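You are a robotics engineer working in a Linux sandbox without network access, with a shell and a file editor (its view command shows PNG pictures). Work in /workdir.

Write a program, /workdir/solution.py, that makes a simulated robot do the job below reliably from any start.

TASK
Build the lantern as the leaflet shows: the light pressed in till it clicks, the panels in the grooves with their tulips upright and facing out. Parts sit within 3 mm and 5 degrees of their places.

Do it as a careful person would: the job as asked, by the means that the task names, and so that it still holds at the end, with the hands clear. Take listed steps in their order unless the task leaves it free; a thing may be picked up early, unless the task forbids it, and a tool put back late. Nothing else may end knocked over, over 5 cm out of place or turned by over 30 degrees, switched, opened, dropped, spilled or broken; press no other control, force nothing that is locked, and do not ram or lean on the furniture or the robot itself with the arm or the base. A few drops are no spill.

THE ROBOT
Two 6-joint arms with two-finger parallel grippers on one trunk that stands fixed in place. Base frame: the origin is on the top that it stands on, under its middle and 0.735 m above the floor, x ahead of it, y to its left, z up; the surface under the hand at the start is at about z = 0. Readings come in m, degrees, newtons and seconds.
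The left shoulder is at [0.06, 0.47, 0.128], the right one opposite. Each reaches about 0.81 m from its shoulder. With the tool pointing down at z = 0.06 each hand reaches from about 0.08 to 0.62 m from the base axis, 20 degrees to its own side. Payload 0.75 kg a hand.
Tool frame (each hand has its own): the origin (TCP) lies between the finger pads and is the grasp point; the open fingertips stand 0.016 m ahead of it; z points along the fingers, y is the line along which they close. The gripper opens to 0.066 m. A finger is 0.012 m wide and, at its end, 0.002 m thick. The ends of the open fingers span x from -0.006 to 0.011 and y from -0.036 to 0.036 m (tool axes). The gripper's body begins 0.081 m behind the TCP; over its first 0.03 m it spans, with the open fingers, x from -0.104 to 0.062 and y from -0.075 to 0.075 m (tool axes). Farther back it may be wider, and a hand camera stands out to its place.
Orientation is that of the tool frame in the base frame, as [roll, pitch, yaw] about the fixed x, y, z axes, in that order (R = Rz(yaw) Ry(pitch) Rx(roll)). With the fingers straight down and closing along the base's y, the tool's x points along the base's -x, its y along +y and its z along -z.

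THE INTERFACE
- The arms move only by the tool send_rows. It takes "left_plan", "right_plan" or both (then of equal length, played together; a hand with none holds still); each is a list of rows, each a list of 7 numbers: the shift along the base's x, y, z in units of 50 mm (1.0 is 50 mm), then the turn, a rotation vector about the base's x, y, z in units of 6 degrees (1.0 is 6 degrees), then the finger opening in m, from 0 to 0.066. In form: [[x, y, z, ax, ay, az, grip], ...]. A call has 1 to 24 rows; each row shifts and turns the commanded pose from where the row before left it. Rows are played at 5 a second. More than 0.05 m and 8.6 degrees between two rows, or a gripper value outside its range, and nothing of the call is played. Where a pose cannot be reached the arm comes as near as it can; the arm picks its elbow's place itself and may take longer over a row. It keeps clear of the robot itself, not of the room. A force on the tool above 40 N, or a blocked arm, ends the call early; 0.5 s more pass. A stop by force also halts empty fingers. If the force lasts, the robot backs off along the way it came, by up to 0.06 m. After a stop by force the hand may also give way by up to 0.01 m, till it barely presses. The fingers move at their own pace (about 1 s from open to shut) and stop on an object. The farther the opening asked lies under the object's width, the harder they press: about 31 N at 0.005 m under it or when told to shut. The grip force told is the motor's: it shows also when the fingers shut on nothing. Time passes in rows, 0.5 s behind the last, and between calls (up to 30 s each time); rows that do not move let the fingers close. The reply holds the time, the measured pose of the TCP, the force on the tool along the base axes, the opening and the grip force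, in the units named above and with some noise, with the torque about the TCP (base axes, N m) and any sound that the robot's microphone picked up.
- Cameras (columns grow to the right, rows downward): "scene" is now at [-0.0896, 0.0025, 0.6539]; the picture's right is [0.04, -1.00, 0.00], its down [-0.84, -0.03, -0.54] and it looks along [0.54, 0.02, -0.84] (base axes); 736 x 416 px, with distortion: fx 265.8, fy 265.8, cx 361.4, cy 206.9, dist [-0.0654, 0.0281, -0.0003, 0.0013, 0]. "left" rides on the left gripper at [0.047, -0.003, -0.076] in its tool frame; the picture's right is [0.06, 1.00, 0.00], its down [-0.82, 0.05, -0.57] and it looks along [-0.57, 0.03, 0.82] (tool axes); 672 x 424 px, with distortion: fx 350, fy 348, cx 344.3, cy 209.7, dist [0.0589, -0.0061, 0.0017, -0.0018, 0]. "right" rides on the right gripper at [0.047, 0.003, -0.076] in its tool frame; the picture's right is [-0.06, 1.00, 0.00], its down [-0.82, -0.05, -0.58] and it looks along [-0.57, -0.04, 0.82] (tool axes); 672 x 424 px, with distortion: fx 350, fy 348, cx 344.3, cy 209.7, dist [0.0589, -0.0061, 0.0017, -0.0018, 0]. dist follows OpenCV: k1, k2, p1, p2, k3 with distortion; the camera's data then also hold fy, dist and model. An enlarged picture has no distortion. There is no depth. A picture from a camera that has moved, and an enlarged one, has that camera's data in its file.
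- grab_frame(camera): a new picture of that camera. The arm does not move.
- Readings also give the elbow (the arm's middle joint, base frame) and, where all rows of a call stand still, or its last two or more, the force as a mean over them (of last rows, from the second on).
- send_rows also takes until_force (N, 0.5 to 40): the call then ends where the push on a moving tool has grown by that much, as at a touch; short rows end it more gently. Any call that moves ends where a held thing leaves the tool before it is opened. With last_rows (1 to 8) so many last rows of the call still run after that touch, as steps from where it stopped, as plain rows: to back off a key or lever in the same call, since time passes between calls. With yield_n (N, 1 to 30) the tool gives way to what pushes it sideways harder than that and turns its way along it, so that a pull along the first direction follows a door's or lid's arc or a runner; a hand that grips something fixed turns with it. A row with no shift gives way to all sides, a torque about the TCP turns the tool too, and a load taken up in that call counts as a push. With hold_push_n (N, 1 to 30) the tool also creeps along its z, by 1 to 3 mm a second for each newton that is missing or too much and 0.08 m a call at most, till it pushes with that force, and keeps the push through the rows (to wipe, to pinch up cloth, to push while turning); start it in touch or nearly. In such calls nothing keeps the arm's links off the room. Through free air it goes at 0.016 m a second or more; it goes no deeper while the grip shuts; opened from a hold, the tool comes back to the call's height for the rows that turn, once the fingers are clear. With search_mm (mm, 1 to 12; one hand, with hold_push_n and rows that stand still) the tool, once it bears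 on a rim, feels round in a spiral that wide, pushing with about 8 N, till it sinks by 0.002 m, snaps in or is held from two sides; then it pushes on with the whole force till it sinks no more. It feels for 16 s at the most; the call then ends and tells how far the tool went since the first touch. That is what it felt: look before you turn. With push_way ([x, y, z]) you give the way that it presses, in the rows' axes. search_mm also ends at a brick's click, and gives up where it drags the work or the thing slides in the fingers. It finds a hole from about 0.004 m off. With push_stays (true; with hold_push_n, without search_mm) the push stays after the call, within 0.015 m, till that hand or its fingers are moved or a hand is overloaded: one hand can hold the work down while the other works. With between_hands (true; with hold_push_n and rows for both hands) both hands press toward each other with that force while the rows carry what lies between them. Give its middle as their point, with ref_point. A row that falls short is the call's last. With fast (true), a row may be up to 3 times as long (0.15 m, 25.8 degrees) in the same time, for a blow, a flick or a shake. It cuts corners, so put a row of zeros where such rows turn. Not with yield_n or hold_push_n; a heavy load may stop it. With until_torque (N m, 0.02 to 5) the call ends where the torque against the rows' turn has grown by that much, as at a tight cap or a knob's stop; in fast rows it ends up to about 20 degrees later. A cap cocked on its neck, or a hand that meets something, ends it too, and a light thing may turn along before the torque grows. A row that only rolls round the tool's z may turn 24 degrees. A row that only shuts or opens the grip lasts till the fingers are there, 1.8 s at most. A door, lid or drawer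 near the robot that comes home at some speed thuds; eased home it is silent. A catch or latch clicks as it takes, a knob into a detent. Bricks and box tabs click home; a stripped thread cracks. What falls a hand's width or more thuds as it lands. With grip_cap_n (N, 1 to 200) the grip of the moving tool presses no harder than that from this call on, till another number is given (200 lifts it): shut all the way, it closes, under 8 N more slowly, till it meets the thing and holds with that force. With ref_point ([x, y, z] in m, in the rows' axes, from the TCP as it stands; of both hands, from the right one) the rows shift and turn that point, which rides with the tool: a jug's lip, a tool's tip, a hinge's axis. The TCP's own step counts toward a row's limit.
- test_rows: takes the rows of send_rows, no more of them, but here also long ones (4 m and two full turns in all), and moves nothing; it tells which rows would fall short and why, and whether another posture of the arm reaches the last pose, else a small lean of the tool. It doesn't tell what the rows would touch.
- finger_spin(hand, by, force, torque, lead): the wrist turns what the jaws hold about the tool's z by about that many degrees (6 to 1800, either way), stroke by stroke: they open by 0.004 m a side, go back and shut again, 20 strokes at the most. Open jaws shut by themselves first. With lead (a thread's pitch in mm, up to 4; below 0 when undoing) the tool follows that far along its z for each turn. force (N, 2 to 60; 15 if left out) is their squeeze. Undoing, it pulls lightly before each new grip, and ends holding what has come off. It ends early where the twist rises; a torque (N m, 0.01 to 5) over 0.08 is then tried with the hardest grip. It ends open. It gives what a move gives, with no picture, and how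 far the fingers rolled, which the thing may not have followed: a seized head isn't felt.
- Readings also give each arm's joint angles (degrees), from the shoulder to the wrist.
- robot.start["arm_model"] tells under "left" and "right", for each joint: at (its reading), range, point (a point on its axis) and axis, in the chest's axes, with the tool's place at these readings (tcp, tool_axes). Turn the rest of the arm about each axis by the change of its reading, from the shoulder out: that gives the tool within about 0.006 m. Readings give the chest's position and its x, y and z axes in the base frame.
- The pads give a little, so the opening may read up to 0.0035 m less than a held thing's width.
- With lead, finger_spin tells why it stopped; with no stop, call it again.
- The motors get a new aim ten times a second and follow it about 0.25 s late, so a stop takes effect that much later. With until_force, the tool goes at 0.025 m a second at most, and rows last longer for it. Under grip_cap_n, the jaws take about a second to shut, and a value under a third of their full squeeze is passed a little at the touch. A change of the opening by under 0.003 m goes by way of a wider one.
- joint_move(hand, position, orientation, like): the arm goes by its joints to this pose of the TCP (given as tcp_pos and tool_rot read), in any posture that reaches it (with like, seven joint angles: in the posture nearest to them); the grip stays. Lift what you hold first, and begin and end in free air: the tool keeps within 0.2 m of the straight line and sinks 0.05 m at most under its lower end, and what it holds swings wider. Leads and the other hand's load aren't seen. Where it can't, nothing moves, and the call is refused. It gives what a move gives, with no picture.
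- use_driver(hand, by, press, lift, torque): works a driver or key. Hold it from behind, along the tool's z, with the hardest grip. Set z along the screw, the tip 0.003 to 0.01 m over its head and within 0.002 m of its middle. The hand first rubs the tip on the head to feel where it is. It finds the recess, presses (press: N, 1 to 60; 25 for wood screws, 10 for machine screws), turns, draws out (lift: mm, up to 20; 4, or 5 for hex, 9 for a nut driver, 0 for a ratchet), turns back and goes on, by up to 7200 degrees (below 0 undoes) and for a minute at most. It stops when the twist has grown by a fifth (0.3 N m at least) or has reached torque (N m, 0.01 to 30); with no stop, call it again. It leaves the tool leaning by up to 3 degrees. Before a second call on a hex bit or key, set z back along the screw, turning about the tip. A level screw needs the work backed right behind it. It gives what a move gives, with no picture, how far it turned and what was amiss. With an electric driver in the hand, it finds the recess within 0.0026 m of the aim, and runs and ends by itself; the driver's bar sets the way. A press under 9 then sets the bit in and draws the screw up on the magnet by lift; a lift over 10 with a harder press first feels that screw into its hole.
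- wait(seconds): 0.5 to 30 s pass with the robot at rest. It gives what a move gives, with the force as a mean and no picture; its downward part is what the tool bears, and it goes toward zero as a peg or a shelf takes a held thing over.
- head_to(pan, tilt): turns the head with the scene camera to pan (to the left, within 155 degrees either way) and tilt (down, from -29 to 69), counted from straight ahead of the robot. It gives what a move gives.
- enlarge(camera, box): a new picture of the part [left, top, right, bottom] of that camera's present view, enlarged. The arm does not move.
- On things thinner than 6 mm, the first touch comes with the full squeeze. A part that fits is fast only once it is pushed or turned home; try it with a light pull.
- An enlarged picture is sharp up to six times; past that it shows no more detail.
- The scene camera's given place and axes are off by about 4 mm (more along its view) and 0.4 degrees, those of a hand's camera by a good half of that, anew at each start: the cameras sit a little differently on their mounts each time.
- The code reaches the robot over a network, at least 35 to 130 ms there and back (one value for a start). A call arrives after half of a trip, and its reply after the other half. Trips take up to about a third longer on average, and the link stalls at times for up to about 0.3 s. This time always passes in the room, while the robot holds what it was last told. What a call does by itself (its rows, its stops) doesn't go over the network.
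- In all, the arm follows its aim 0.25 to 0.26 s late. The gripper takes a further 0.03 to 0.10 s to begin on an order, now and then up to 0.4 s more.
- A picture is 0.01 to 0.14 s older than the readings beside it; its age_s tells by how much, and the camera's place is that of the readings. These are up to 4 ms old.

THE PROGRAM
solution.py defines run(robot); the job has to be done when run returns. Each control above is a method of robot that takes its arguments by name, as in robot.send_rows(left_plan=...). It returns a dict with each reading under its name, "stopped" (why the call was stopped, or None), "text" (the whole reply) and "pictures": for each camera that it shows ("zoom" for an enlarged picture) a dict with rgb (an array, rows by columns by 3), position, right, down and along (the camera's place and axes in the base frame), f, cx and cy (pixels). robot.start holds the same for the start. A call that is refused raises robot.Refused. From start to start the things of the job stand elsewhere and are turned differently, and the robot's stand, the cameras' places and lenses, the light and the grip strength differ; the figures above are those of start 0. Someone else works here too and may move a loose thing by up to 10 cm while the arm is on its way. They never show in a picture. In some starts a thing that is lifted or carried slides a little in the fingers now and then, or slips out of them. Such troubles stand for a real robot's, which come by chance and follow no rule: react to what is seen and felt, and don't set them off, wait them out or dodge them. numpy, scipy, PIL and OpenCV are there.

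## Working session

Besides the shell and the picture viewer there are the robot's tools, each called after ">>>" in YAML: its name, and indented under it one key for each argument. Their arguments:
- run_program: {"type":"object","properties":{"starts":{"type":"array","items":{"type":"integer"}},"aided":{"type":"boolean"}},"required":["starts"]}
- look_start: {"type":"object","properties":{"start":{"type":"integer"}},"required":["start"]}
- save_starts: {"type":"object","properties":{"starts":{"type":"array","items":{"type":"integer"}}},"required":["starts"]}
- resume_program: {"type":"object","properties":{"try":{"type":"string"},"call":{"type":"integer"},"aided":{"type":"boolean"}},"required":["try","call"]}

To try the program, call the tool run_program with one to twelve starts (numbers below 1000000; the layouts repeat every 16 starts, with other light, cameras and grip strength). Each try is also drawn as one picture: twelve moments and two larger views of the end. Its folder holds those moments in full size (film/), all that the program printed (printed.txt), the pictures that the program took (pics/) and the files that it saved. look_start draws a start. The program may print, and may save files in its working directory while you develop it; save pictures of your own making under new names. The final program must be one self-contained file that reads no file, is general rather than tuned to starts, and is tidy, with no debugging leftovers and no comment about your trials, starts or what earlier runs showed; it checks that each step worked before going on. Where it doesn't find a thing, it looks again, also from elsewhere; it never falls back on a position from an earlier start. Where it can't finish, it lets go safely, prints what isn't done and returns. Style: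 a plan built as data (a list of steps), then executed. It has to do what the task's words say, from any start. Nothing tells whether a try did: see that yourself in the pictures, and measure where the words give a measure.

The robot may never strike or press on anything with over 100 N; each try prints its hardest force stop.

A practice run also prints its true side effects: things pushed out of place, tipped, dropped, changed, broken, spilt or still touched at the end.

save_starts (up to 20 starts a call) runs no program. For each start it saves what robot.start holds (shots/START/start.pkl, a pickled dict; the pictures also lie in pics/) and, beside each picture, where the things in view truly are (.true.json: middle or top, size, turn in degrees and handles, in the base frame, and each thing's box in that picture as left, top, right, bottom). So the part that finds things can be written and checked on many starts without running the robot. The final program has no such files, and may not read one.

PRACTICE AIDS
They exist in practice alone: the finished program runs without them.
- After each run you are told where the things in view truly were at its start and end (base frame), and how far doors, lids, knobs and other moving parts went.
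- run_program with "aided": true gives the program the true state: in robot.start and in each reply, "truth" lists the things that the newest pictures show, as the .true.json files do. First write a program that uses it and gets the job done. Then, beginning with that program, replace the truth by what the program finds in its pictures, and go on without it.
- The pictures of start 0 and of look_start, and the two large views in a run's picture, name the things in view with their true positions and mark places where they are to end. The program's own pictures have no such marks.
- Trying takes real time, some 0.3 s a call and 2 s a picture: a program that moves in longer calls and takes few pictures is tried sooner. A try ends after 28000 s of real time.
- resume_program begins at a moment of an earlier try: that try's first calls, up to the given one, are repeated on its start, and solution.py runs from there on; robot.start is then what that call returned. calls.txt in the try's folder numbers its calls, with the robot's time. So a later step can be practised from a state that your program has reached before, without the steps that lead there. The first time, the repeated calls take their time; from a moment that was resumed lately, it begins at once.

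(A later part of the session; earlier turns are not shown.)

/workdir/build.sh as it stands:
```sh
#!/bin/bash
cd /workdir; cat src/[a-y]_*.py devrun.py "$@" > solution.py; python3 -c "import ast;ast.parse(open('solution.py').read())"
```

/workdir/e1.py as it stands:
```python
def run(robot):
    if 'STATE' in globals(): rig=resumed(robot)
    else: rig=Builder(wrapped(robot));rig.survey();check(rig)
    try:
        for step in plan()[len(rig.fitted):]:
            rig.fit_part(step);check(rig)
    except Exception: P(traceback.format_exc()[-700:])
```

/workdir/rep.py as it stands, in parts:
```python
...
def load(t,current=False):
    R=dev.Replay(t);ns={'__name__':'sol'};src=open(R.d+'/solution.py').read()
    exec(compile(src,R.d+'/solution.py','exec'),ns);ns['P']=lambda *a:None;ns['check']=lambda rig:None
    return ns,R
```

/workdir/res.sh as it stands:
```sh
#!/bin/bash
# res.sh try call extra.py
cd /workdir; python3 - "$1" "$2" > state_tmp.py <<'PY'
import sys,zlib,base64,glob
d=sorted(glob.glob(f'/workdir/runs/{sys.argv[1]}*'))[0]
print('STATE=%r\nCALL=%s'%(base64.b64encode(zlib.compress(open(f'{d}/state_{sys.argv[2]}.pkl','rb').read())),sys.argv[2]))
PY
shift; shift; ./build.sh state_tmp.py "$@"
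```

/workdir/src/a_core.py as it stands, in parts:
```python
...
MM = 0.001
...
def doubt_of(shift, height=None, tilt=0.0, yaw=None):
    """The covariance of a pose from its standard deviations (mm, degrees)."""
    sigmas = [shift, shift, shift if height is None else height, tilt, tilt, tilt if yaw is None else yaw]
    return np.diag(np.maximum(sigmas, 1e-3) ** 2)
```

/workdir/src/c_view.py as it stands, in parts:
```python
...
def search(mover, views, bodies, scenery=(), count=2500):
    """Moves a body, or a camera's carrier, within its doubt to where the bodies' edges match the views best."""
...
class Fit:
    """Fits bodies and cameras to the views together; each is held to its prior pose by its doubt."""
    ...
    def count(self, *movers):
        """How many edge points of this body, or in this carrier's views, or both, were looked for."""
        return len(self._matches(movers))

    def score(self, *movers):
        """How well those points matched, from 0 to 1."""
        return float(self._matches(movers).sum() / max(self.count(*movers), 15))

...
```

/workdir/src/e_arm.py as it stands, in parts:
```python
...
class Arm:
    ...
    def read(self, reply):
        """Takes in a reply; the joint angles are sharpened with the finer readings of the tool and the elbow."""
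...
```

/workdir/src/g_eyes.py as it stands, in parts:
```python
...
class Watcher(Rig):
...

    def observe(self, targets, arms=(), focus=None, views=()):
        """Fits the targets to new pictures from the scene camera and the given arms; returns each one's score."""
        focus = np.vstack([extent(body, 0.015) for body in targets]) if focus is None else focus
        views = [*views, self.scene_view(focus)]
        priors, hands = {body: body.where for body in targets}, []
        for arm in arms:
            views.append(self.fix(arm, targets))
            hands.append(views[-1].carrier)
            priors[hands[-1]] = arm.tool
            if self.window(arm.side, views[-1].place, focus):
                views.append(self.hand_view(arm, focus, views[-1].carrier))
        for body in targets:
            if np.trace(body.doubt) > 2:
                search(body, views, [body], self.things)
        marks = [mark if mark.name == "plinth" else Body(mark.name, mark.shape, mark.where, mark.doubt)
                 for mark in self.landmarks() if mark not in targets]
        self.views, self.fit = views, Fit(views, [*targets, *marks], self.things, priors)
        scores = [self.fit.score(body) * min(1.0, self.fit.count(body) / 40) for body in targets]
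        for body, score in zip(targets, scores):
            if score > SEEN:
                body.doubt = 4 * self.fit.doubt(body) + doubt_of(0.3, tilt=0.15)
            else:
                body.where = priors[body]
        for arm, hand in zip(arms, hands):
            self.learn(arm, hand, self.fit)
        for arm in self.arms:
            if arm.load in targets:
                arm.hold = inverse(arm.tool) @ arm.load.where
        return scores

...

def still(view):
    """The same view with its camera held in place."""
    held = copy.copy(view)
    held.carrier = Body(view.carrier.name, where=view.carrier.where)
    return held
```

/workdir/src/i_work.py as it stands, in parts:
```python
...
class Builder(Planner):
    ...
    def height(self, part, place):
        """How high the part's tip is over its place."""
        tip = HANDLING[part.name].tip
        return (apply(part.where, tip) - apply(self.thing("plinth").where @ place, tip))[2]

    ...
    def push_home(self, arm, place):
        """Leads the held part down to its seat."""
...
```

```bash
cd /workdir && cat src/h_plan.py src/i_work.py src/z_main.py; cat dev.py rep.py synth.py
```

```text
# ---------------------------------------------------------------- choosing grips
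class Handling:
    """How a kind of part is handled (mm): its grips, each a cost and a tool pose in the part's axes; its width in
    the fingers and their opening on the way in and out; how far it is lifted off; from how high it is lowered into
    its place; how high over that place it meets the mouth that guides it, and with which of its heights (tip)."""

    def __init__(self, grips, width, opening, lift, lower, mouth, tip, leeway):
        self.grips, self.tip, self.leeway = grips, UP * tip * MM, leeway
        self.width, self.opening, self.lift, self.lower, self.mouth = np.array([width, opening, lift, lower, mouth]) * MM


def grip_at(point, heading, tilt, roll, depth=0.0):
    """The tool pose that has the point (mm) between the middles of the pads, depth (mm) nearer the tips than the TCP."""
    return hand_pose(np.array(point) * MM, heading, tilt, roll) @ pose(np.array([-3, 0, -depth]) * MM)


ROUND, QUARTERS, ROLLS = range(0, 360, 15), (0, 90, 180, 270), (0, 180)
HANDLING = {
    "light": Handling([(tilt / 15, grip_at((0, 0, 13), heading, tilt, roll, 12))
                       for heading in ROUND for tilt, roll in ((0, 0), (15, 0), (15, 180), (30, 0), (30, 180), (45, 0))],
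                      50, 66, 30, 28, RECESS_DEPTH, 0, (0.7, 0.7, 2, 1, 1, 3)),
    "post": Handling([(abs(tilt - 50) / 15 + (height - 70) / 25, grip_at((0, 0, height), heading, tilt, roll, 5))
                      for heading in QUARTERS for tilt in (30, 40, 45, 50, 55, 60) for height in (70, 85, 100, 115)
                      for roll in ROLLS], 20, 40, 35, 33, TENON, -TENON, (0.7, 0.7, 2, 0.8, 0.8, 1)),
    "panel": Handling([(tilt / 25 + abs(along) / 40, grip_at((0, along * np.sign(heading), PANEL_HEIGHT - 14), heading, tilt, roll, 6))
                       for heading in (90, -90) for tilt in (0, 10, 20, 30, 35, 40, 45, 50) for along in (0, 12, 22)
                       for roll in ROLLS], 3, 22, 30, POST + PEG + 10, POST, 0, (0.7, 0.7, 2, 0.7, 0.7, 0.4)),
    "frame": Handling([(tilt / 30, pose(yaw=side) @ grip_at((0, (WINDOW + 70) / 2, FRAME_THICK / 2), heading, tilt, roll, 6))
                       for side in QUARTERS for heading in (0, 180) for tilt in (0, 10, 20, 30, 40, 50) for roll in ROLLS],
                      70 - WINDOW, 44, 25, PEG + 18, PEG, 0, (0.7, 0.7, 2, 0.6, 0.6, 0.4)),
    "lid": Handling([(tilt / 20, grip_at((0, 0, LID_THICK + 17), heading, tilt, roll, 8))
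                     for heading in ROUND for tilt, roll in ((0, 0), (15, 0), (15, 180), (30, 0), (45, 0))],
                    21, 42, 30, LID_PLUG + 22, LID_PLUG, -LID_PLUG, (0.7, 0.7, 2, 1, 1, 0.6)),
}
BACK = 0.04  # how far the open hand comes in, and leaves, along its fingers


class Move:
    """One way to move a part: the arm, its grip, the goal, and the postures at both ends."""

    def __init__(self, cost, arm, grip, goal, start, end):
        self.cost, self.arm, self.grip, self.goal, self.start, self.end = cost, arm, grip, goal, start, end


def backed(tool, far=BACK):
    return tool @ pose((0, 0, -far))


class Planner(Watcher):
    """Finds grips with which an arm can take a part and put it down without touching anything else."""

    @staticmethod
    def posture(arm, tool, rise):
        """The posture for a tool pose and its strain, if the arm can also hold that pose raised by `rise`."""
        ends = [arm.joints_for(where, np.array([0, 0, 90, 0, 60, 0])) if arm.chain.postures(where, 0) else None
                for where in (tool, raised(tool, rise))]
        if any(joints is None or arm.chain.spare(joints) < 4 or joints[4] < 12 for joints in ends):
            return None, np.inf
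        return ends[0], max(8 / arm.chain.spare(q) + (18 / q[4]) ** 2 + (q[3] / 90) ** 2 + (q[5] / 150) ** 2 for q in ends)

    def room(self, arm, part, grip, joints, rise, seat=()):
        """The clearance of a hand that comes in open to the posture, and of the hand with the part above it."""
        handling, tool = HANDLING[part.name], arm.tool_at(joints)
        inward, upward = arm.line(joints, backed(tool)), arm.line(joints, raised(tool, rise))
        if inward is None or upward is None:
            return -1.0
        return min(self.clearance(arm, [joints, *inward], handling.opening, spare=[part, *seat], enough=0.012, alone=True),
                   self.clearance(arm, upward, handling.width, spare=[part, *seat], enough=0.012, alone=True))

    def moves(self, part, goals, arms=None, where=None, seat=(), lift=None, lower=None):
        """The ways to take the part from where it is to one of the goals, cheapest first."""
        handling, options = HANDLING[part.name], []
        where = part.where if where is None else where
        lift, lower = lift or handling.lift, lower or handling.lower
        body = Body(part.name, part.shape, np.eye(4))
        skin = hand_shape(handling.opening).skin()
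        for arm, (cost, grip) in itertools.product(arms or self.arms, handling.grips):
            start, strain = self.posture(arm, where @ grip, lift)
            if start is not None and distance(apply(grip, skin[skin[:, 2] < -0.06]), body).min() > 0.008:
                for goal in goals:
                    end, more = self.posture(arm, goal @ grip, lower)
                    if end is not None:
                        options.append(Move(cost + 0.5 * strain + more, arm, grip, goal, start, end))
        rooms, ready = {}, []
        for move in sorted(options, key=lambda option: option.cost):
            while ready and ready[0].cost < move.cost:
                yield ready.pop(0)
            if id(move.start) not in rooms:
                rooms[id(move.start)] = self.room(move.arm, part, move.grip, move.start, lift)
            room = rooms[id(move.start)]
            if room > 3 * MM:
                room = min(room, self.room(move.arm, part, move.grip, move.end, lower, seat))
            if room > 3 * MM:
                move.cost += (0.012 / room - 1) * 0.7
                ready = sorted(ready + [move], key=lambda option: option.cost)
        yield from ready


# ---------------------------------------------------------------- handling the parts
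class Step:
    """One part to be fitted: its kind, and the poses in the plinth's axes that all make its place."""

    def __init__(self, title, name, position, side=0, turns=(0,)):
        self.title, self.name, self.part = title, name, None
        self.places = [pose(yaw=side) @ pose(np.array(position) * MM, yaw=yaw) for yaw in turns]


class Builder(Planner):
    """Takes the parts and fits them."""

    def __init__(self, robot):
        super().__init__(robot)
        self.fitted = {}  # for each part in the lantern, its place in the plinth's axes

    def goals(self, step):
        return [self.thing("plinth").where @ place for place in step.places]

    def guides(self, part, goal):
        """The fitted parts that guide this one into its place."""
        name, reach = {"panel": ("post", 0.07), "frame": ("post", 0.1), "lid": ("frame", 0.1)}.get(part.name, ("", 0))
        return [other for other in self.fitted if other.name == name and norm(other.where[:2, 3] - goal[:2, 3]) < reach]

    def guided(self, part, place):
        """The place as the guiding parts offer it, where they truly stand."""
        plinth = self.thing("plinth").where
        guides = self.guides(part, plinth @ place)
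        if not guides:
            return plinth @ place
        marks = np.array([(0, 0, POST)] if len(guides) > 1 else [(*corner, 0) for corner in square(WINDOW)]) * MM
        meant = np.vstack([apply(self.fitted[guide], marks) for guide in guides]) @ [1, 1j, 0]
        seen = np.vstack([apply(inverse(plinth) @ guide.where, marks) for guide in guides]) @ [1, 1j, 0]
        shift, yaw = (seen.mean() - meant.mean()) / MM, np.angle(np.vdot(meant - meant.mean(), seen), deg=True)
        return plinth @ nudged(place, [shift.real, shift.imag, 0, 0, 0, yaw])

    def choose(self, step):
        """The loose part and the move that suit the step best."""
        loose = [body for body in self.things if body.name == step.name and body not in self.fitted]
        seat = [self.thing("plinth")] if step.name == "light" else []
        options = [(part, next(self.moves(part, self.goals(step), seat=seat), None)) for part in loose]
        options = [option for option in options if option[1]]
        if not options:
            raise Trouble(f"no arm can bring a {step.name} to its place")
        return min(options, key=lambda option: option[1].cost)

    def take(self, part, move):
        arm, handling = move.arm, HANDLING[part.name]
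        self.travel(arm, arm.line(move.start, backed(part.where @ move.grip))[-1], handling.opening)
        part.doubt = part.doubt + doubt_of(0.7, tilt=0.4)
        if self.observe([part], [arm])[0] < SEEN:
            raise Trouble(f"the {part.name} is no longer where it was")
        target = part.where @ move.grip
        arm.move(backed(target, 0.025))
        arm.move(target, 0.008)
        arm.trim(target)
        arm.set_grip(0.0)
        if not -5 * MM < arm.opening - handling.width < 2.5 * MM:
            raise Trouble(f"the fingers missed the {part.name}")
        arm.load, arm.hold = part, inverse(arm.tool) @ part.where
        arm.move(raised(arm.tool, handling.lift), 0.005)
        self.check_load(arm)

    def check_load(self, arm, watchers=(), guides=(), focus=None, doubt=1.5):
        """Finds how the part truly sits in the hand."""
        arm.load.doubt = doubt_of(doubt, tilt=doubt, yaw=0 if arm.load.name == "light" else doubt)
        for guide in guides:
            guide.doubt = doubt_of(0.4, tilt=0.4)
        if self.observe([arm.load, *guides], [arm, *watchers], focus)[0] < SEEN:
            raise Trouble(f"the {arm.load.name} is not in the hand as it should be")

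    def post_watcher(self, worker, points, postures):
        """Takes the idle hand to where its camera sees the points, out of the worker's way; returns it in a list."""
        arm, middle = self.other(worker), points.mean(0)
        busy = [body for joints in postures for body in worker.bodies(joints)]
        self.fixtures += busy
        options = []
        for joints in itertools.islice(self.standpoints(arm, middle, (0.22, 0.27, 0.32), (0, -30, 30, -55, 55), (35, 50, 20)), 14):
            eye = (arm.tool_at(joints) @ arm.mount)[:3, 3]
            blind = np.any([hidden(points, eye, body) for body in busy[:5] + self.things], axis=0).mean()
            shading = np.any([hidden(points, self.head.where[:3, 3], body) for body in arm.bodies(joints)], axis=0).mean()
            alike = unit(eye - middle) @ unit(self.head.where[:3, 3] - middle)
            options.append((2 * blind + 2 * shading + 2 * norm(eye - middle) + alike ** 2 + (joints[3] / 110) ** 2, joints))
        del self.fixtures[-len(busy):]
        for _, joints in sorted(options, key=lambda option: option[0])[:3]:
            if self.route(arm, joints):
                self.travel(arm, joints)
                return [arm]
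        return []

    def put(self, part, move):
        """Carries the part to its place and leads it in."""
        arm, handling = move.arm, HANDLING[part.name]
        place = inverse(self.thing("plinth").where) @ move.goal
        above = arm.joints_for(raised(move.goal, handling.lower) @ inverse(arm.hold), move.end)
        if above is None:
            raise Trouble(f"the {part.name} can't be held over its place")
        self.travel(arm, above)
        corners = part.shape.corners()
        rim = apply(raised(move.goal, handling.mouth), corners * [1, 1, 0] + handling.tip)
        rim += (rim - rim.mean(0)) * 0.01 / np.abs(corners[:, :2]).max() + np.where(corners[:, 2:] > 0.005, 0.012, 0.002) * UP
        watchers = self.post_watcher(arm, rim, [above, move.end])
        guides, focus = self.guides(part, move.goal), np.vstack([around(point, 0.022) for point in rim])
        self.check_load(arm, watchers, guides, np.vstack([focus, extent(part)]), 2.5)
        for _ in range(8):
            if self.enter(arm, place, lambda: self.check_load(arm, watchers, guides, focus, 0.8)):
                break
        else:
            raise Trouble(f"the {part.name} does not go in")
        self.push_home(arm, place)
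        self.let_go(arm)
        return place, watchers

    def height(self, part, place):
        """How high the part's tip is over its place."""
        tip = HANDLING[part.name].tip
        return (apply(part.where, tip) - apply(self.thing("plinth").where @ place, tip))[2]

    def enter(self, arm, place, look):
        """One try to get the held part's tip into the mouth; tells whether it went in."""
        part, handling = arm.load, HANDLING[arm.load.name]

        def mouth():
            return raised(self.guided(part, place), handling.mouth) @ inverse(arm.hold)

        landing = arm.path_to(mouth())[-1]
        hover = arm.tool_at(landing + arm.swing(landing, (PEG + 3 if part.name == "panel" else 6) * MM))
        arm.move(hover, 0.006)
        arm.trim(hover, apply(arm.hold, handling.tip), handling.leeway)
        look()
        arm.stab(mouth(), apply(arm.hold, handling.tip), 7 * MM, np.multiply(handling.leeway, [0.3, 0.3, 0.3, 1, 1, 1]))
        P('  stab',gap(mouth()@arm.hold@pose(handling.tip),part.where@pose(handling.tip)).round(1),arm.force)
        look()
        P('  seen',gap(mouth()@arm.hold@pose(handling.tip),part.where@pose(handling.tip)).round(1))
        return self.height(part, place) < handling.mouth - 2.5 * MM

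    def push_home(self, arm, place):
        """Leads the held part down to its seat."""
        part = arm.load
        while True:
            before = self.height(part, place)
            aimed = max(before - 0.025, -0.003)
            arm.follow(arm.path_to(raised(self.guided(part, place), aimed) @ inverse(arm.hold), 0.004), touching=True)
            P('  push',aimed/MM,gap(self.guided(part,place),part.where).round(1),arm.force)
            if self.height(part, place) < 1.5 * MM or before - self.height(part, place) < 1 * MM:
                return

    def let_go(self, arm):
        """Eases the hand, opens it and takes it away from the part."""
        handling = HANDLING[arm.load.name]
        arm.follow([arm.joints], touching=True)
        arm.load = None
        arm.set_grip(handling.opening)
        arm.move(backed(arm.tool), 0.008)

    def press_light(self, arm, light):
        """Presses on the light till it clicks."""
        top = hand_pose(apply(light.where, (0, 0, 0.028))) 
        top = pose(top[:3, 3], arm.tool[:3, :3]) @ pose((-3 * MM, 0, -16 * MM))
        arm.move(raised(top, 0.012), grip=0.008)
        arm.trim(raised(top, 0.012))
        for depth in range(8, 40, 4):
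            if "snap" in self.heard or arm.force[2] > 34:
                break
            arm.follow(arm.path_to(raised(top, -depth * MM), 0.004 if depth == 8 else 0.1)[-6:], touching=True)
            P('  press',depth,gap(top,arm.tool).round(1),arm.force,self.heard)
        arm.move(raised(top, 0.03))
        if "snap" not in self.heard:
            raise Trouble("the light has not clicked")

    def fit_part(self, step):
        self.heard = ""
        part, move = self.choose(step)
        P(step.title,move.arm.side,move.cost,move.start.round(),move.end.round())
        self.park(self.other(move.arm))
        self.take(part, move)
        place, watchers = self.put(part, move)
        if step.name == "light":
            self.press_light(move.arm, part)
        goal = self.thing("plinth").where @ place
        part.where, part.doubt = goal, doubt_of(1, 2, 1, 0 if step.name == "light" else 1)
        seen = self.observe([part], [move.arm, *watchers])[0]
        off = gap(goal, part.where)
        P('  DONE',off.round(1),self.heard)
        if seen < SEEN or norm(off[:3]) > 2 or norm(off[3:]) > 4:
            raise Trouble(f"the {step.title} does not sit in its place")
        self.fitted[part] = place


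def plan():
    """The leaflet's steps; posts and panels begin with the place that is farthest from the arm that brings them."""
    corners = (("far right", 90), ("near right", 0), ("far left", 180), ("near left", 270))
    sides = (("left", 270), ("far", 180), ("near", 0), ("right", 90))
    return [Step("light", "light", (0, 0, -RECESS_DEPTH), turns=ROUND),
            *[Step(f"{where} post", "post", (-CORNER, -CORNER, 0), side) for where, side in corners],
            *[Step(f"{where} panel", "panel", (-CORNER, 0, 0), side) for where, side in sides],
            Step("top frame", "frame", (0, 0, POST), turns=QUARTERS),
            Step("lid", "lid", (0, 0, POST + FRAME_THICK), turns=QUARTERS)]

import glob,json,pickle,sys,time
from PIL import Image
for _f in sorted(glob.glob('/workdir/src/[a-y]_*.py')): exec(compile(open(_f).read(),_f,'exec'))
np.set_printoptions(precision=2,suppress=True,linewidth=200)
def loadpic(path):
    path=path.replace('.png','')
    d=json.load(open(path+'.json'));d['rgb']=np.array(Image.open(path+'.png').convert('RGB'));return d
def draw(view,bodies,scenery=(),scale=1,col=(0,255,255)):
    im=cv2.resize(view.rgb,None,fx=scale,fy=scale,interpolation=cv2.INTER_CUBIC)
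    for b in bodies:
        t=Trace(view,b,list(bodies)+list(scenery),spacing=3)
        for p in t.pixels(): cv2.circle(im,tuple(np.round((p+0.5)*scale-0.5).astype(int)),1,col,-1)
    return im
def save(ims,cols=2,name='/workdir/pics/m.png',scale=1):
    if isinstance(ims,np.ndarray): ims=[ims];cols=1
    h=max(i.shape[0] for i in ims);w=max(i.shape[1] for i in ims)
    o=np.zeros((h*((len(ims)+cols-1)//cols),w*cols,3),np.uint8)
    for k,i in enumerate(ims): o[(k//cols)*h:(k//cols)*h+i.shape[0],(k%cols)*w:(k%cols)*w+i.shape[1]]=i
    if scale!=1:o=cv2.resize(o,None,fx=scale,fy=scale,interpolation=cv2.INTER_AREA)
    Image.fromarray(o).save(name)
def told(r,h): return pose(r[h+'_tcp_pos'],Rotation.from_euler('xyz',r[h+'_tool_rot'],degrees=True).as_matrix())
def fit_params(make,p0,pd,groups,scenery=(),sig=(4,3,2,1.2,0.9,0.9),priors=None):
    """groups: (views, body)"""
    p=np.array(p0,float);n=len(p);pri=priors or [b.where for _,b in groups]
    for s in sig:
      for it in range(2):
        N=n+6*len(groups);H=np.zeros((N,N));g=np.zeros(N)
        H[:n,:n]=np.diag(1/np.array(pd,float)**2);g[:n]=H[:n,:n]@(np.array(p0)-p)
        sh=make(*p);alt=[make(*(p+1e-5*e)) for e in np.eye(n)]
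        for i,(vs,b) in enumerate(groups):
            b.shape=sh;w=b.where
            sl=slice(n+6*i,n+6*i+6);P=np.linalg.inv(b.doubt);H[sl,sl]+=P;g[sl]+=P@gap(w,pri[i])
            for v in vs:
                t=Trace(v,b,scenery,spacing=3)
                if len(t)<3: continue
                t.feel(int(2.5*s)+1);off,wt=t.residuals(s)
                J=np.zeros((len(t),N));J[:,sl]=t.slopes(w[:3,3])
                mid=apply(w,sh.corners().mean(0)) if len(sh.solids) else w[:3,3]
                eye=apply(inverse(w),v.place[:3,3]);step=3*norm(mid-v.place[:3,3])/v.focal[0]
                allp=sh.edge_points(eye,step)[0]
                idx=[np.argmin(((allp-q)**2).sum(1)) for q in t.points]
                for k in range(n):
                    a=alt[k].edge_points(eye,step)[0]
                    if len(a)==len(allp): J[:,k]=((v.project(apply(w,a[idx]))-t.origin)*t.normal).sum(1)/1e-5
                wt=wt/s**2/np.sqrt(np.bincount(t.numbers)[t.numbers])
                H+=J.T@(J*wt[:,None]);g+=J.T@(off*wt)
        d=np.linalg.solve(H,g);p+=d[:n]
        for i,(_,b) in enumerate(groups): b.where=nudged(b.where,d[n+6*i:n+6*i+6])
    return p,np.sqrt(np.diag(np.linalg.inv(H)))[:n]
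def truth(s):
    T={}
    for c in('scene','left','right'):
        for x in json.load(open(f'/workdir/shots/{s%16}/pics/000_{c}.true.json'))['things']:
            L=T.setdefault(x['name'],[])
            if all(y['centre']!=x['centre'] for y in L): L.append(x)
    return T
exec(open('/workdir/devrun.py').read())
def P(*a): print(*[round(float(x),2) if isinstance(x,(float,np.floating)) else x for x in a],flush=True)
def rundir(t): return sorted(glob.glob(f'/workdir/runs/{t}*'))[0]
def readlog(t):
    f=open(rundir(t)+'/log.pkl','rb');L=[]
    while True:
        try: L.append(pickle.load(f))
        except EOFError: return L
class Replay:
    class Refused(Exception): pass
    def __init__(s,t):
        s.d=rundir(t);s.L=readlog(t);s.n=0;s.files={};fs=[f for f in sorted(glob.glob(s.d+'/pics/*.png'),key=lambda f:int(f.split('/')[-1].split('_')[0]))]
        first=fs[0].split('/')[-1].split('_')[0];s.files[0]={c:f'{s.d}/pics/{first}_{c}.png' for c in s.L[0][2]['pictures']}
        fs=[f for f in fs if f not in s.files[0].values()]
        for k,(n,kw,r) in enumerate(s.L):
            if k and r['pictures']: s.files[k]={c:fs.pop(0) for c in r['pictures']}
        s.start=s.reply(0)
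    def reply(s,k):
        r=dict(s.L[k][2]);r['pictures']={c:dict(p,rgb=np.array(Image.open(s.files[k][c]).convert('RGB'))) for c,p in r['pictures'].items()};return r
    def __getattr__(s,name):
        def f(**kw):
            s.n+=1
            if s.n>=len(s.L) or (s.L[s.n][0]!=name and not {name,s.L[s.n][0]}<={'enlarge','grab_frame'}): raise SystemExit(f'diverged at {s.n}: {name}')
            return s.reply(s.n)
        return f
# replay a run's own solution.py offline: ns,R=load('012'); patch; ns['run'](R)
import dev,os
def load(t,current=False):
    R=dev.Replay(t);ns={'__name__':'sol'};src=open(R.d+'/solution.py').read()
    exec(compile(src,R.d+'/solution.py','exec'),ns);ns['P']=lambda *a:None;ns['check']=lambda rig:None
    return ns,R
from dev import *
class Fake:
    def __init__(s,k): s.start=pickle.load(open(f'/workdir/shots/{k%16}/start.pkl','rb'))
EXTRA={8:{'puck light':[{'centre':[.53,-.263,.019],'yaw':0}]},3:{'lantern lid':[{'centre':[.525,-.43,.027],'yaw':-30}]}}
def synth(k,cls=None):
    rig=(cls or Planner)(Fake(k));T=truth(k);T={**EXTRA.get(k,{}),**T};pl=T['lantern plinth'][0]['centre'];d=doubt_of(.3)
    add=lambda n,sh,w:rig.things.append(Body(n,sh,w,d))
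    add('leaflet',leaflet_shape(),pose([pl[0]+.21,T['lantern leaflet'][0]['centre'][1],0]))
    add('plinth',plinth_shape(),pose([*pl[:2],.028]))
    b=pose([pl[0]+.05,pl[1]+.28,0]);add('post board',post_board_shape(),b)
    for (x,y),yaw in zip(RACK_POSTS,(-90,180,0,0)): add('post',post_shape(),b@pose(np.array([x,y,25])*MM,yaw=yaw))
    pb=T['panel board'][0];b=pose([*pb['centre'][:2],0],yaw=pb['yaw']+90);add('panel board',panel_board_shape(),b)
    for (x,y) in RACK_PANELS: add('panel',panel_shape(),b@pose(np.array([x,y,9])*MM,turn([0,3,0])))
    add('frame',frame_shape(),pose([pl[0]+.095,pl[1]+.28,.021]))
    t=T['puck light'][0];add('light',light_shape(),pose(np.array(t['centre'])-[0,0,.014]))
    t=T['lantern lid'][0];add('lid',lid_shape(),pose(np.array(t['centre'])-[0,0,.011],yaw=t['yaw']))
    for yaw,o in((-90,.615-pl[1]),(0,pl[0]+.43)):
        w=Shape();w.solid((o/MM,-2000,-100),(2000,2000,2000));rig.fixtures.append(Body('wall',w,pose(yaw=yaw)))
    for a in rig.arms: a.joints=a.aim=np.array([5.0,-22,85,0,105,0])
    return rig
def show(m,part):
    if m is None: return 'NONE'
    t=m.goal@m.grip;z=t[:3,2]
    return '%s c%.1f t%d%s h%d @%d,%d'%(m.arm.side[0],m.cost,round(180-tilt_of(t)),'r' if t[2,0]>0.01 else '',np.degrees(np.arctan2(z[1],z[0])),abs(m.grip[1,3])/MM,m.grip[2,3]/MM)
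if __name__=='__main__':
  for k in map(int,sys.argv[1:]):
    rig=synth(k);pl=rig.thing('plinth');W=pl.where;o=[];t0=time.time()
    def do(part,goals,seat=()):
        m=next(rig.moves(part,goals,seat=seat),None);o.append(part.name[:2]+' '+show(m,part));part.where=m.goal if m else goals[0]
    do(rig.thing('light'),[W@pose((0,0,-.01),yaw=y) for y in ROUND],[pl])
    posts=[b for b in rig.things if b.name=='post']
    for p,yaw in zip(posts,(90,0,180,-90)): do(p,[W@pose(yaw=yaw)@pose((-.055,-.055,0))])
    for p,yaw in zip([b for b in rig.things if b.name=='panel'],(-90,180,0,90)): do(p,[W@pose(yaw=yaw)@pose((-.055,0,0))])
    do(rig.thing('frame'),[W@pose((0,0,.129),yaw=y) for y in QUARTERS])
    do(rig.thing('lid'),[W@pose((0,0,.138),yaw=y) for y in QUARTERS])
    print(k,' | '.join(o),'%.0fs'%(time.time()-t0),flush=True)
```

```bash
cd /workdir && python3 - <<'E'
import re
p='src/i_work.py';s=open(p).read()
s=s.replace("return self.height(part, place) < handling.mouth - 2.5 * MM","return self.height(part, place) < handling.mouth - (1.2 if part.name == \"light\" else 2.5) * MM")
s=s.replace("        self.push_home(arm, place)\n","        if part.name != \"light\":\n            self.push_home(arm, place)\n")
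open(p,'w').write(s)
E
./res.sh 017 37 src/z_main.py e1.py; sed 's/  */ /g; s/ [lr]\[.*//' runs/017*/out.txt | sed -n 8,30p | cut -c1-170
```

```text
state 37
light right 1.08 [ 19. -18. 149. 4. 49. 1.] [55. 29. 84. 4. 67. 7.]
 obs 43 light 0.80 [ 1.7 1.8 2.8 0.3 -0.2 -0. ]
 trim 45 [ 1.5 0.4 -0.1] -> [0.1 0.4 0.3] [-0.1 0.2 -0.1] 1
 obs 50 light 0.70 [ 0.1 0.6 0.6 -0.1 -0.2 -0. ]
 obs 58 light 0.83 [ 0.6 -0.7 -1.1 0.1 0.2 0. ]
 trim 59 [ 0.2 -1.8 -1. ] -> [ 0.1 0. -0.9] [ 0.2 0.2 -0.1] 1
 obs 64 light 0.82 [-0.1 0.1 0. -0.1 0. -0. ]
 stab [ 0.4 0.3 -1.9 -0.1 0.3 0.2] [-3.8 -5.9 5.7]
 obs 69 light 0.81 [-0.1 0.1 -0.1 0.2 0.1 0. ]
 seen [ 0.1 -0.1 -2. 0.1 0.4 0.2]
 trim 70 [ 1.7 -0. 0.9] -> [-0.1 -0. 0.9] [0.1 0.2 0. ] 1
 obs 75 light 0.84 [ 0.1 -0. 0.1 -0. -0.1 -0. ]
 stab [ 0.2 -0.1 -2.1 -0.4 0.4 0. ] [-4.6 -7. 5.2]
 obs 80 light 0.81 [-0.1 0.1 0. 0.2 -0. 0. ]
 seen [ 0.1 -0.1 -2. -0.2 0.4 0. ]
 trim 81 [-0.3 -1.4 -1.4] -> [ 0. -0.6 -1. ] [-0. 0.2 -0.2] 2
 obs 87 light 0.83 [-0.1 -0.1 -0.1 -0.2 -0. -0. ]
 stab [ 0.2 0.3 -1.5 0. 0.1 0. ] [-1.7 -3.1 5.6]
 obs 92 light 0.81 [ 0. -0.1 -0.1 0.2 0. 0. ]
 seen [ 0.1 -0.1 -1.6 0.2 0.2 0. ]
 trim 93 [2.7 2.2 2.5] -> [-0.7 -0.6 -0.1] [-0.3 0.6 -0. ] 2
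 obs 99 light 0.83 [-0.1 0.1 0.1 -0.2 -0. -0. ]
```

>>> resume_program:
  try: "017_start0"
  call: 37
  aided: true

```text
start 0: the program ran to its end; ended at 94 s after 6 calls; force stops 0; side effects: none; picture: runs/018_start0/film.png
truly, at the start (base frame, m): lantern plinth middle [0.316, -0.075, 0.014], turned -90.0 degrees; grooved post middle [0.261, 0.301, 0.089], turned 0.0 degrees; tulip panel middle [0.264, -0.295, 0.073], turned -90.0 degrees; grooved post middle [0.261, 0.237, 0.089], turned 0.0 degrees; tulip panel middle [0.334, -0.295, 0.073], turned -90.0 degrees; grooved post middle [0.261, 0.173, 0.089], turned -180.0 degrees; tulip panel middle [0.404, -0.295, 0.073], turned -90.0 degrees; grooved post middle [0.261, 0.109, 0.089], turned -90.0 degrees; tulip panel middle [0.474, -0.295, 0.073], turned -90.0 degrees; top frame middle [0.411, 0.205, 0.026], turned -90.0 degrees; lantern lid middle [0.515, -0.477, 0.027], turned -18.0 degrees; puck light middle [0.235, -0.401, 0.023], turned 140.0 degrees; post board middle [0.366, 0.205, 0.013], turned -90.0 degrees; panel board middle [0.366, -0.355, 0.013], turned -90.0 degrees; lantern leaflet middle [0.629, -0.024, 0.133], turned -89.0 degrees
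truly, at the end (base frame, m): lantern plinth middle [0.316, -0.075, 0.014], turned -90.0 degrees; grooved post middle [0.261, 0.301, 0.089], turned 0.0 degrees; tulip panel middle [0.264, -0.295, 0.073], turned -90.0 degrees; grooved post middle [0.261, 0.237, 0.089], turned 0.0 degrees; tulip panel middle [0.334, -0.295, 0.073], turned -90.0 degrees; grooved post middle [0.261, 0.173, 0.089], turned -180.0 degrees; tulip panel middle [0.404, -0.295, 0.073], turned -90.0 degrees; grooved post middle [0.261, 0.109, 0.089], turned -90.0 degrees; tulip panel middle [0.474, -0.295, 0.073], turned -90.0 degrees; top frame middle [0.411, 0.205, 0.026], turned -90.0 degrees; lantern lid middle [0.515, -0.477, 0.027], turned -18.0 degrees; puck light middle [0.235, -0.401, 0.023], turned 140.0 degrees; panel board middle [0.366, -0.355, 0.013], turned -90.0 degrees; post board middle [0.366, 0.205, 0.013], turned -90.0 degrees
```

```bash
cd /workdir && cat > o.sh <<'E'
#!/bin/bash
# o.sh [run] : compact out.txt
d=$(ls -d /workdir/runs/${1}* | tail -1); sed 's/  */ /g; s/ [lr]\[.*//; s/\[ /[/g' $d/out.txt | cut -c1-200
E
chmod +x o.sh; ./o.sh 018; cat runs/018*/calls.txt | tail -8 | cut -c1-200
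```

```text
light right 1.08 [19. -18. 149. 4. 49. 1.] [55. 29. 84. 4. 67. 7.]
 obs 43 light 0.49 [0. 0. 0. 0. 0. 0.]
Traceback (most recent call last):
 File "solution.py", line 1710, in run
 rig.fit_part(step);check(rig)
 ~~~~~~~~~~~~^^^^^^
 File "solution.py", line 1621, in fit_part
 self.take(part, move)
 ~~~~~~~~~^^^^^^^^^^^^
 File "solution.py", line 1496, in take
 raise Trouble(f"the {part.name} is no longer where it was")
<run_path>.Trouble: the light is no longer where it was

36 70.1 s enlarge
37 70.9 s enlarge
38 86.1 s send_rows
39 91.5 s send_rows
40 93.5 s send_rows
41 93.5 s enlarge
42 93.6 s grab_frame
43 94.0 s enlarge
```

```bash
cd /workdir && cat mont.py; python3 mont.py 2 0.6 runs/017*/o043.jpg runs/018*/o043.jpg; sed -n 36,46p runs/017*/calls.txt
```

```text
import sys
from PIL import Image, ImageDraw
def mont(files,out,cols=2,scale=1.0,crop=None):
    ims=[Image.open(f).convert('RGB') for f in files]
    if crop: ims=[i.crop(crop) for i in ims]
    ims=[i.resize((int(i.width*scale),int(i.height*scale)),Image.LANCZOS) for i in ims]
    w=max(i.width for i in ims);h=max(i.height for i in ims)
    im=Image.new('RGB',(w*cols,h*((len(ims)+cols-1)//cols)))
    for k,i in enumerate(ims):
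        ImageDraw.Draw(i).text((3,3),files[k].split('/')[-1],fill=(0,255,255))
        im.paste(i,((k%cols)*w,(k//cols)*h))
    im.save(out)
if __name__=='__main__':
    cols=int(sys.argv[1]);scale=float(sys.argv[2]);a=sys.argv[3:]
    crop=None
    if a[0].startswith('crop='): crop=tuple(map(int,a[0][5:].split(',')));a=a[1:]
    mont(a,'/workdir/pics/m.png',cols,scale,crop)
36 70.1 s enlarge
37 70.9 s enlarge
38 85.7 s send_rows
39 91.1 s send_rows
40 93.1 s send_rows
41 93.2 s enlarge
42 93.2 s grab_frame
43 93.6 s enlarge
44 95.4 s send_rows
45 97.4 s send_rows
46 98.5 s send_rows
```

View /workdir/pics/m.png

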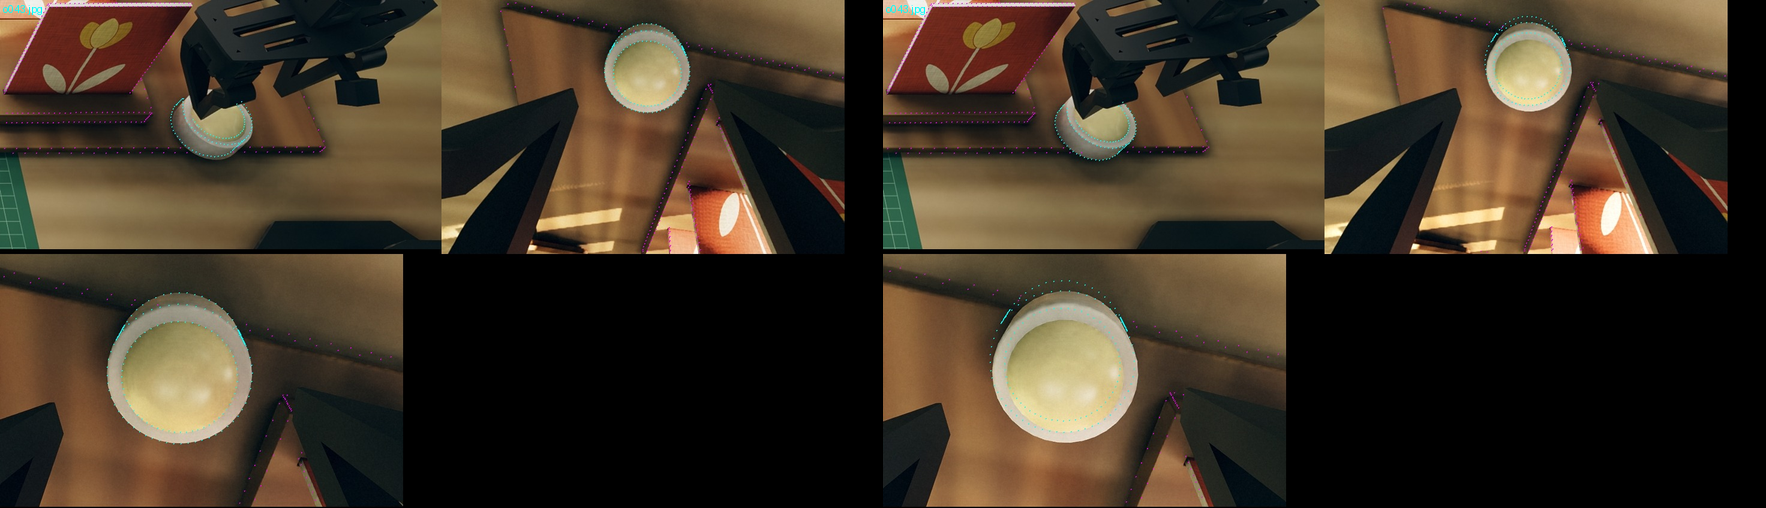

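```bash
cd /workdir && python3 - <<'E'
p='src/g_eyes.py';s=open(p).read()
s=s.replace("""        for body in targets:
            if np.trace(body.doubt) > 2:
                search(body, views, [body], self.things)
""","""        for body in targets:
            self.settle(body, [still(view) for view in views])
""")
s=s.replace('''    def observe(self, targets''','''    def settle(self, body, views):
        """Puts the body where the views show it, looking ever farther from where it should be till it matches."""
        prior, doubt, best = body.where, body.doubt, (-1.0, None, None)
        for wider in (0, 2.5, 6):
            body.where, body.doubt = prior, doubt + spread(body, wider, 0.7 * wider)
            if np.trace(body.doubt) > 2:
                search(body, views, [body], self.things)
            fit = Fit(views, [body], self.things, {body: prior})
            best = max(best, (fit.score(body) - 0.02 * wider, body.where, body.doubt), key=lambda item: item[0])
            if best[0] > 0.7 or fit.count(body) < 25:
                break
        body.where, body.doubt = best[1:]

    def observe(self, targets''')
s=s.replace('''def still(view):''','''def spread(body, shift, angle):
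    """A doubt that is alike in all directions, but for the yaw of the round light."""
    return doubt_of(shift, tilt=angle, yaw=0 if body.name == "light" else angle)


def still(view):''')
s=s.replace("""        priors, hands = {body: body.where for body in targets}, []
""","""        priors, doubts, hands = {body: body.where for body in targets}, {body: body.doubt for body in targets}, []
""")
s=s.replace("""                body.where = priors[body]
        for arm, hand""","""                body.where, body.doubt = priors[body], doubts[body]
        for arm, hand""")
open(p,'w').write(s)
p='src/i_work.py';s=open(p).read()
s=s.replace("""arm.load.doubt = doubt_of(doubt, tilt=doubt, yaw=0 if arm.load.name == "light" else doubt)""","arm.load.doubt = spread(arm.load, doubt, doubt)")
open(p,'w').write(s)
E
./res.sh 017 37 src/z_main.py e1.py
```

```text
(no output)
```

>>> resume_program:
  try: "017_start0"
  call: 37
  aided: true

```text
start 0: the program ran to its end; ended at 780 s after 505 calls; force stops 0; side effects: none; picture: runs/019_start0/film.png
truly, at the start (base frame, m): lantern plinth middle [0.316, -0.075, 0.014], turned -90.0 degrees; grooved post middle [0.261, 0.301, 0.089], turned 0.0 degrees; tulip panel middle [0.264, -0.295, 0.073], turned -90.0 degrees; grooved post middle [0.261, 0.237, 0.089], turned 0.0 degrees; tulip panel middle [0.334, -0.295, 0.073], turned -90.0 degrees; grooved post middle [0.261, 0.173, 0.089], turned -180.0 degrees; tulip panel middle [0.404, -0.295, 0.073], turned -90.0 degrees; grooved post middle [0.261, 0.109, 0.089], turned -90.0 degrees; tulip panel middle [0.474, -0.295, 0.073], turned -90.0 degrees; top frame middle [0.411, 0.205, 0.026], turned -90.0 degrees; lantern lid middle [0.515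, -0.477, 0.027], turned -18.0 degrees; puck light middle [0.235, -0.401, 0.023], turned 140.0 degrees; post board middle [0.366, 0.205, 0.013], turned -90.0 degrees; panel board middle [0.366, -0.355, 0.013], turned -90.0 degrees; lantern leaflet middle [0.629, -0.024, 0.133], turned -89.0 degrees
truly, at the end (base frame, m): lantern plinth middle [0.316, -0.075, 0.014], turned -90.0 degrees; grooved post middle [0.371, -0.13, 0.092], turned 90.0 degrees; tulip panel middle [0.261, -0.076, 0.092], turned -90.0 degrees; grooved post middle [0.261, -0.13, 0.092], turned 0.0 degrees; tulip panel middle [0.316, -0.02, 0.092], turned -180.0 degrees; grooved post middle [0.261, -0.02, 0.092], turned -90.0 degrees; grooved post middle [0.371, -0.02, 0.092], turned -180.0 degrees; top frame middle [0.316, -0.075, 0.163], turned -90.0 degrees; lantern lid middle [0.316, -0.075, 0.178], turned 0.0 degrees; lantern leaflet middle [0.629, -0.024, 0.133], turned -89.0 degrees; panel board middle [0.366, -0.355, 0.013], turned -90.0 degrees; post board middle [0.366, 0.205, 0.013], turned -90.0 degrees
```

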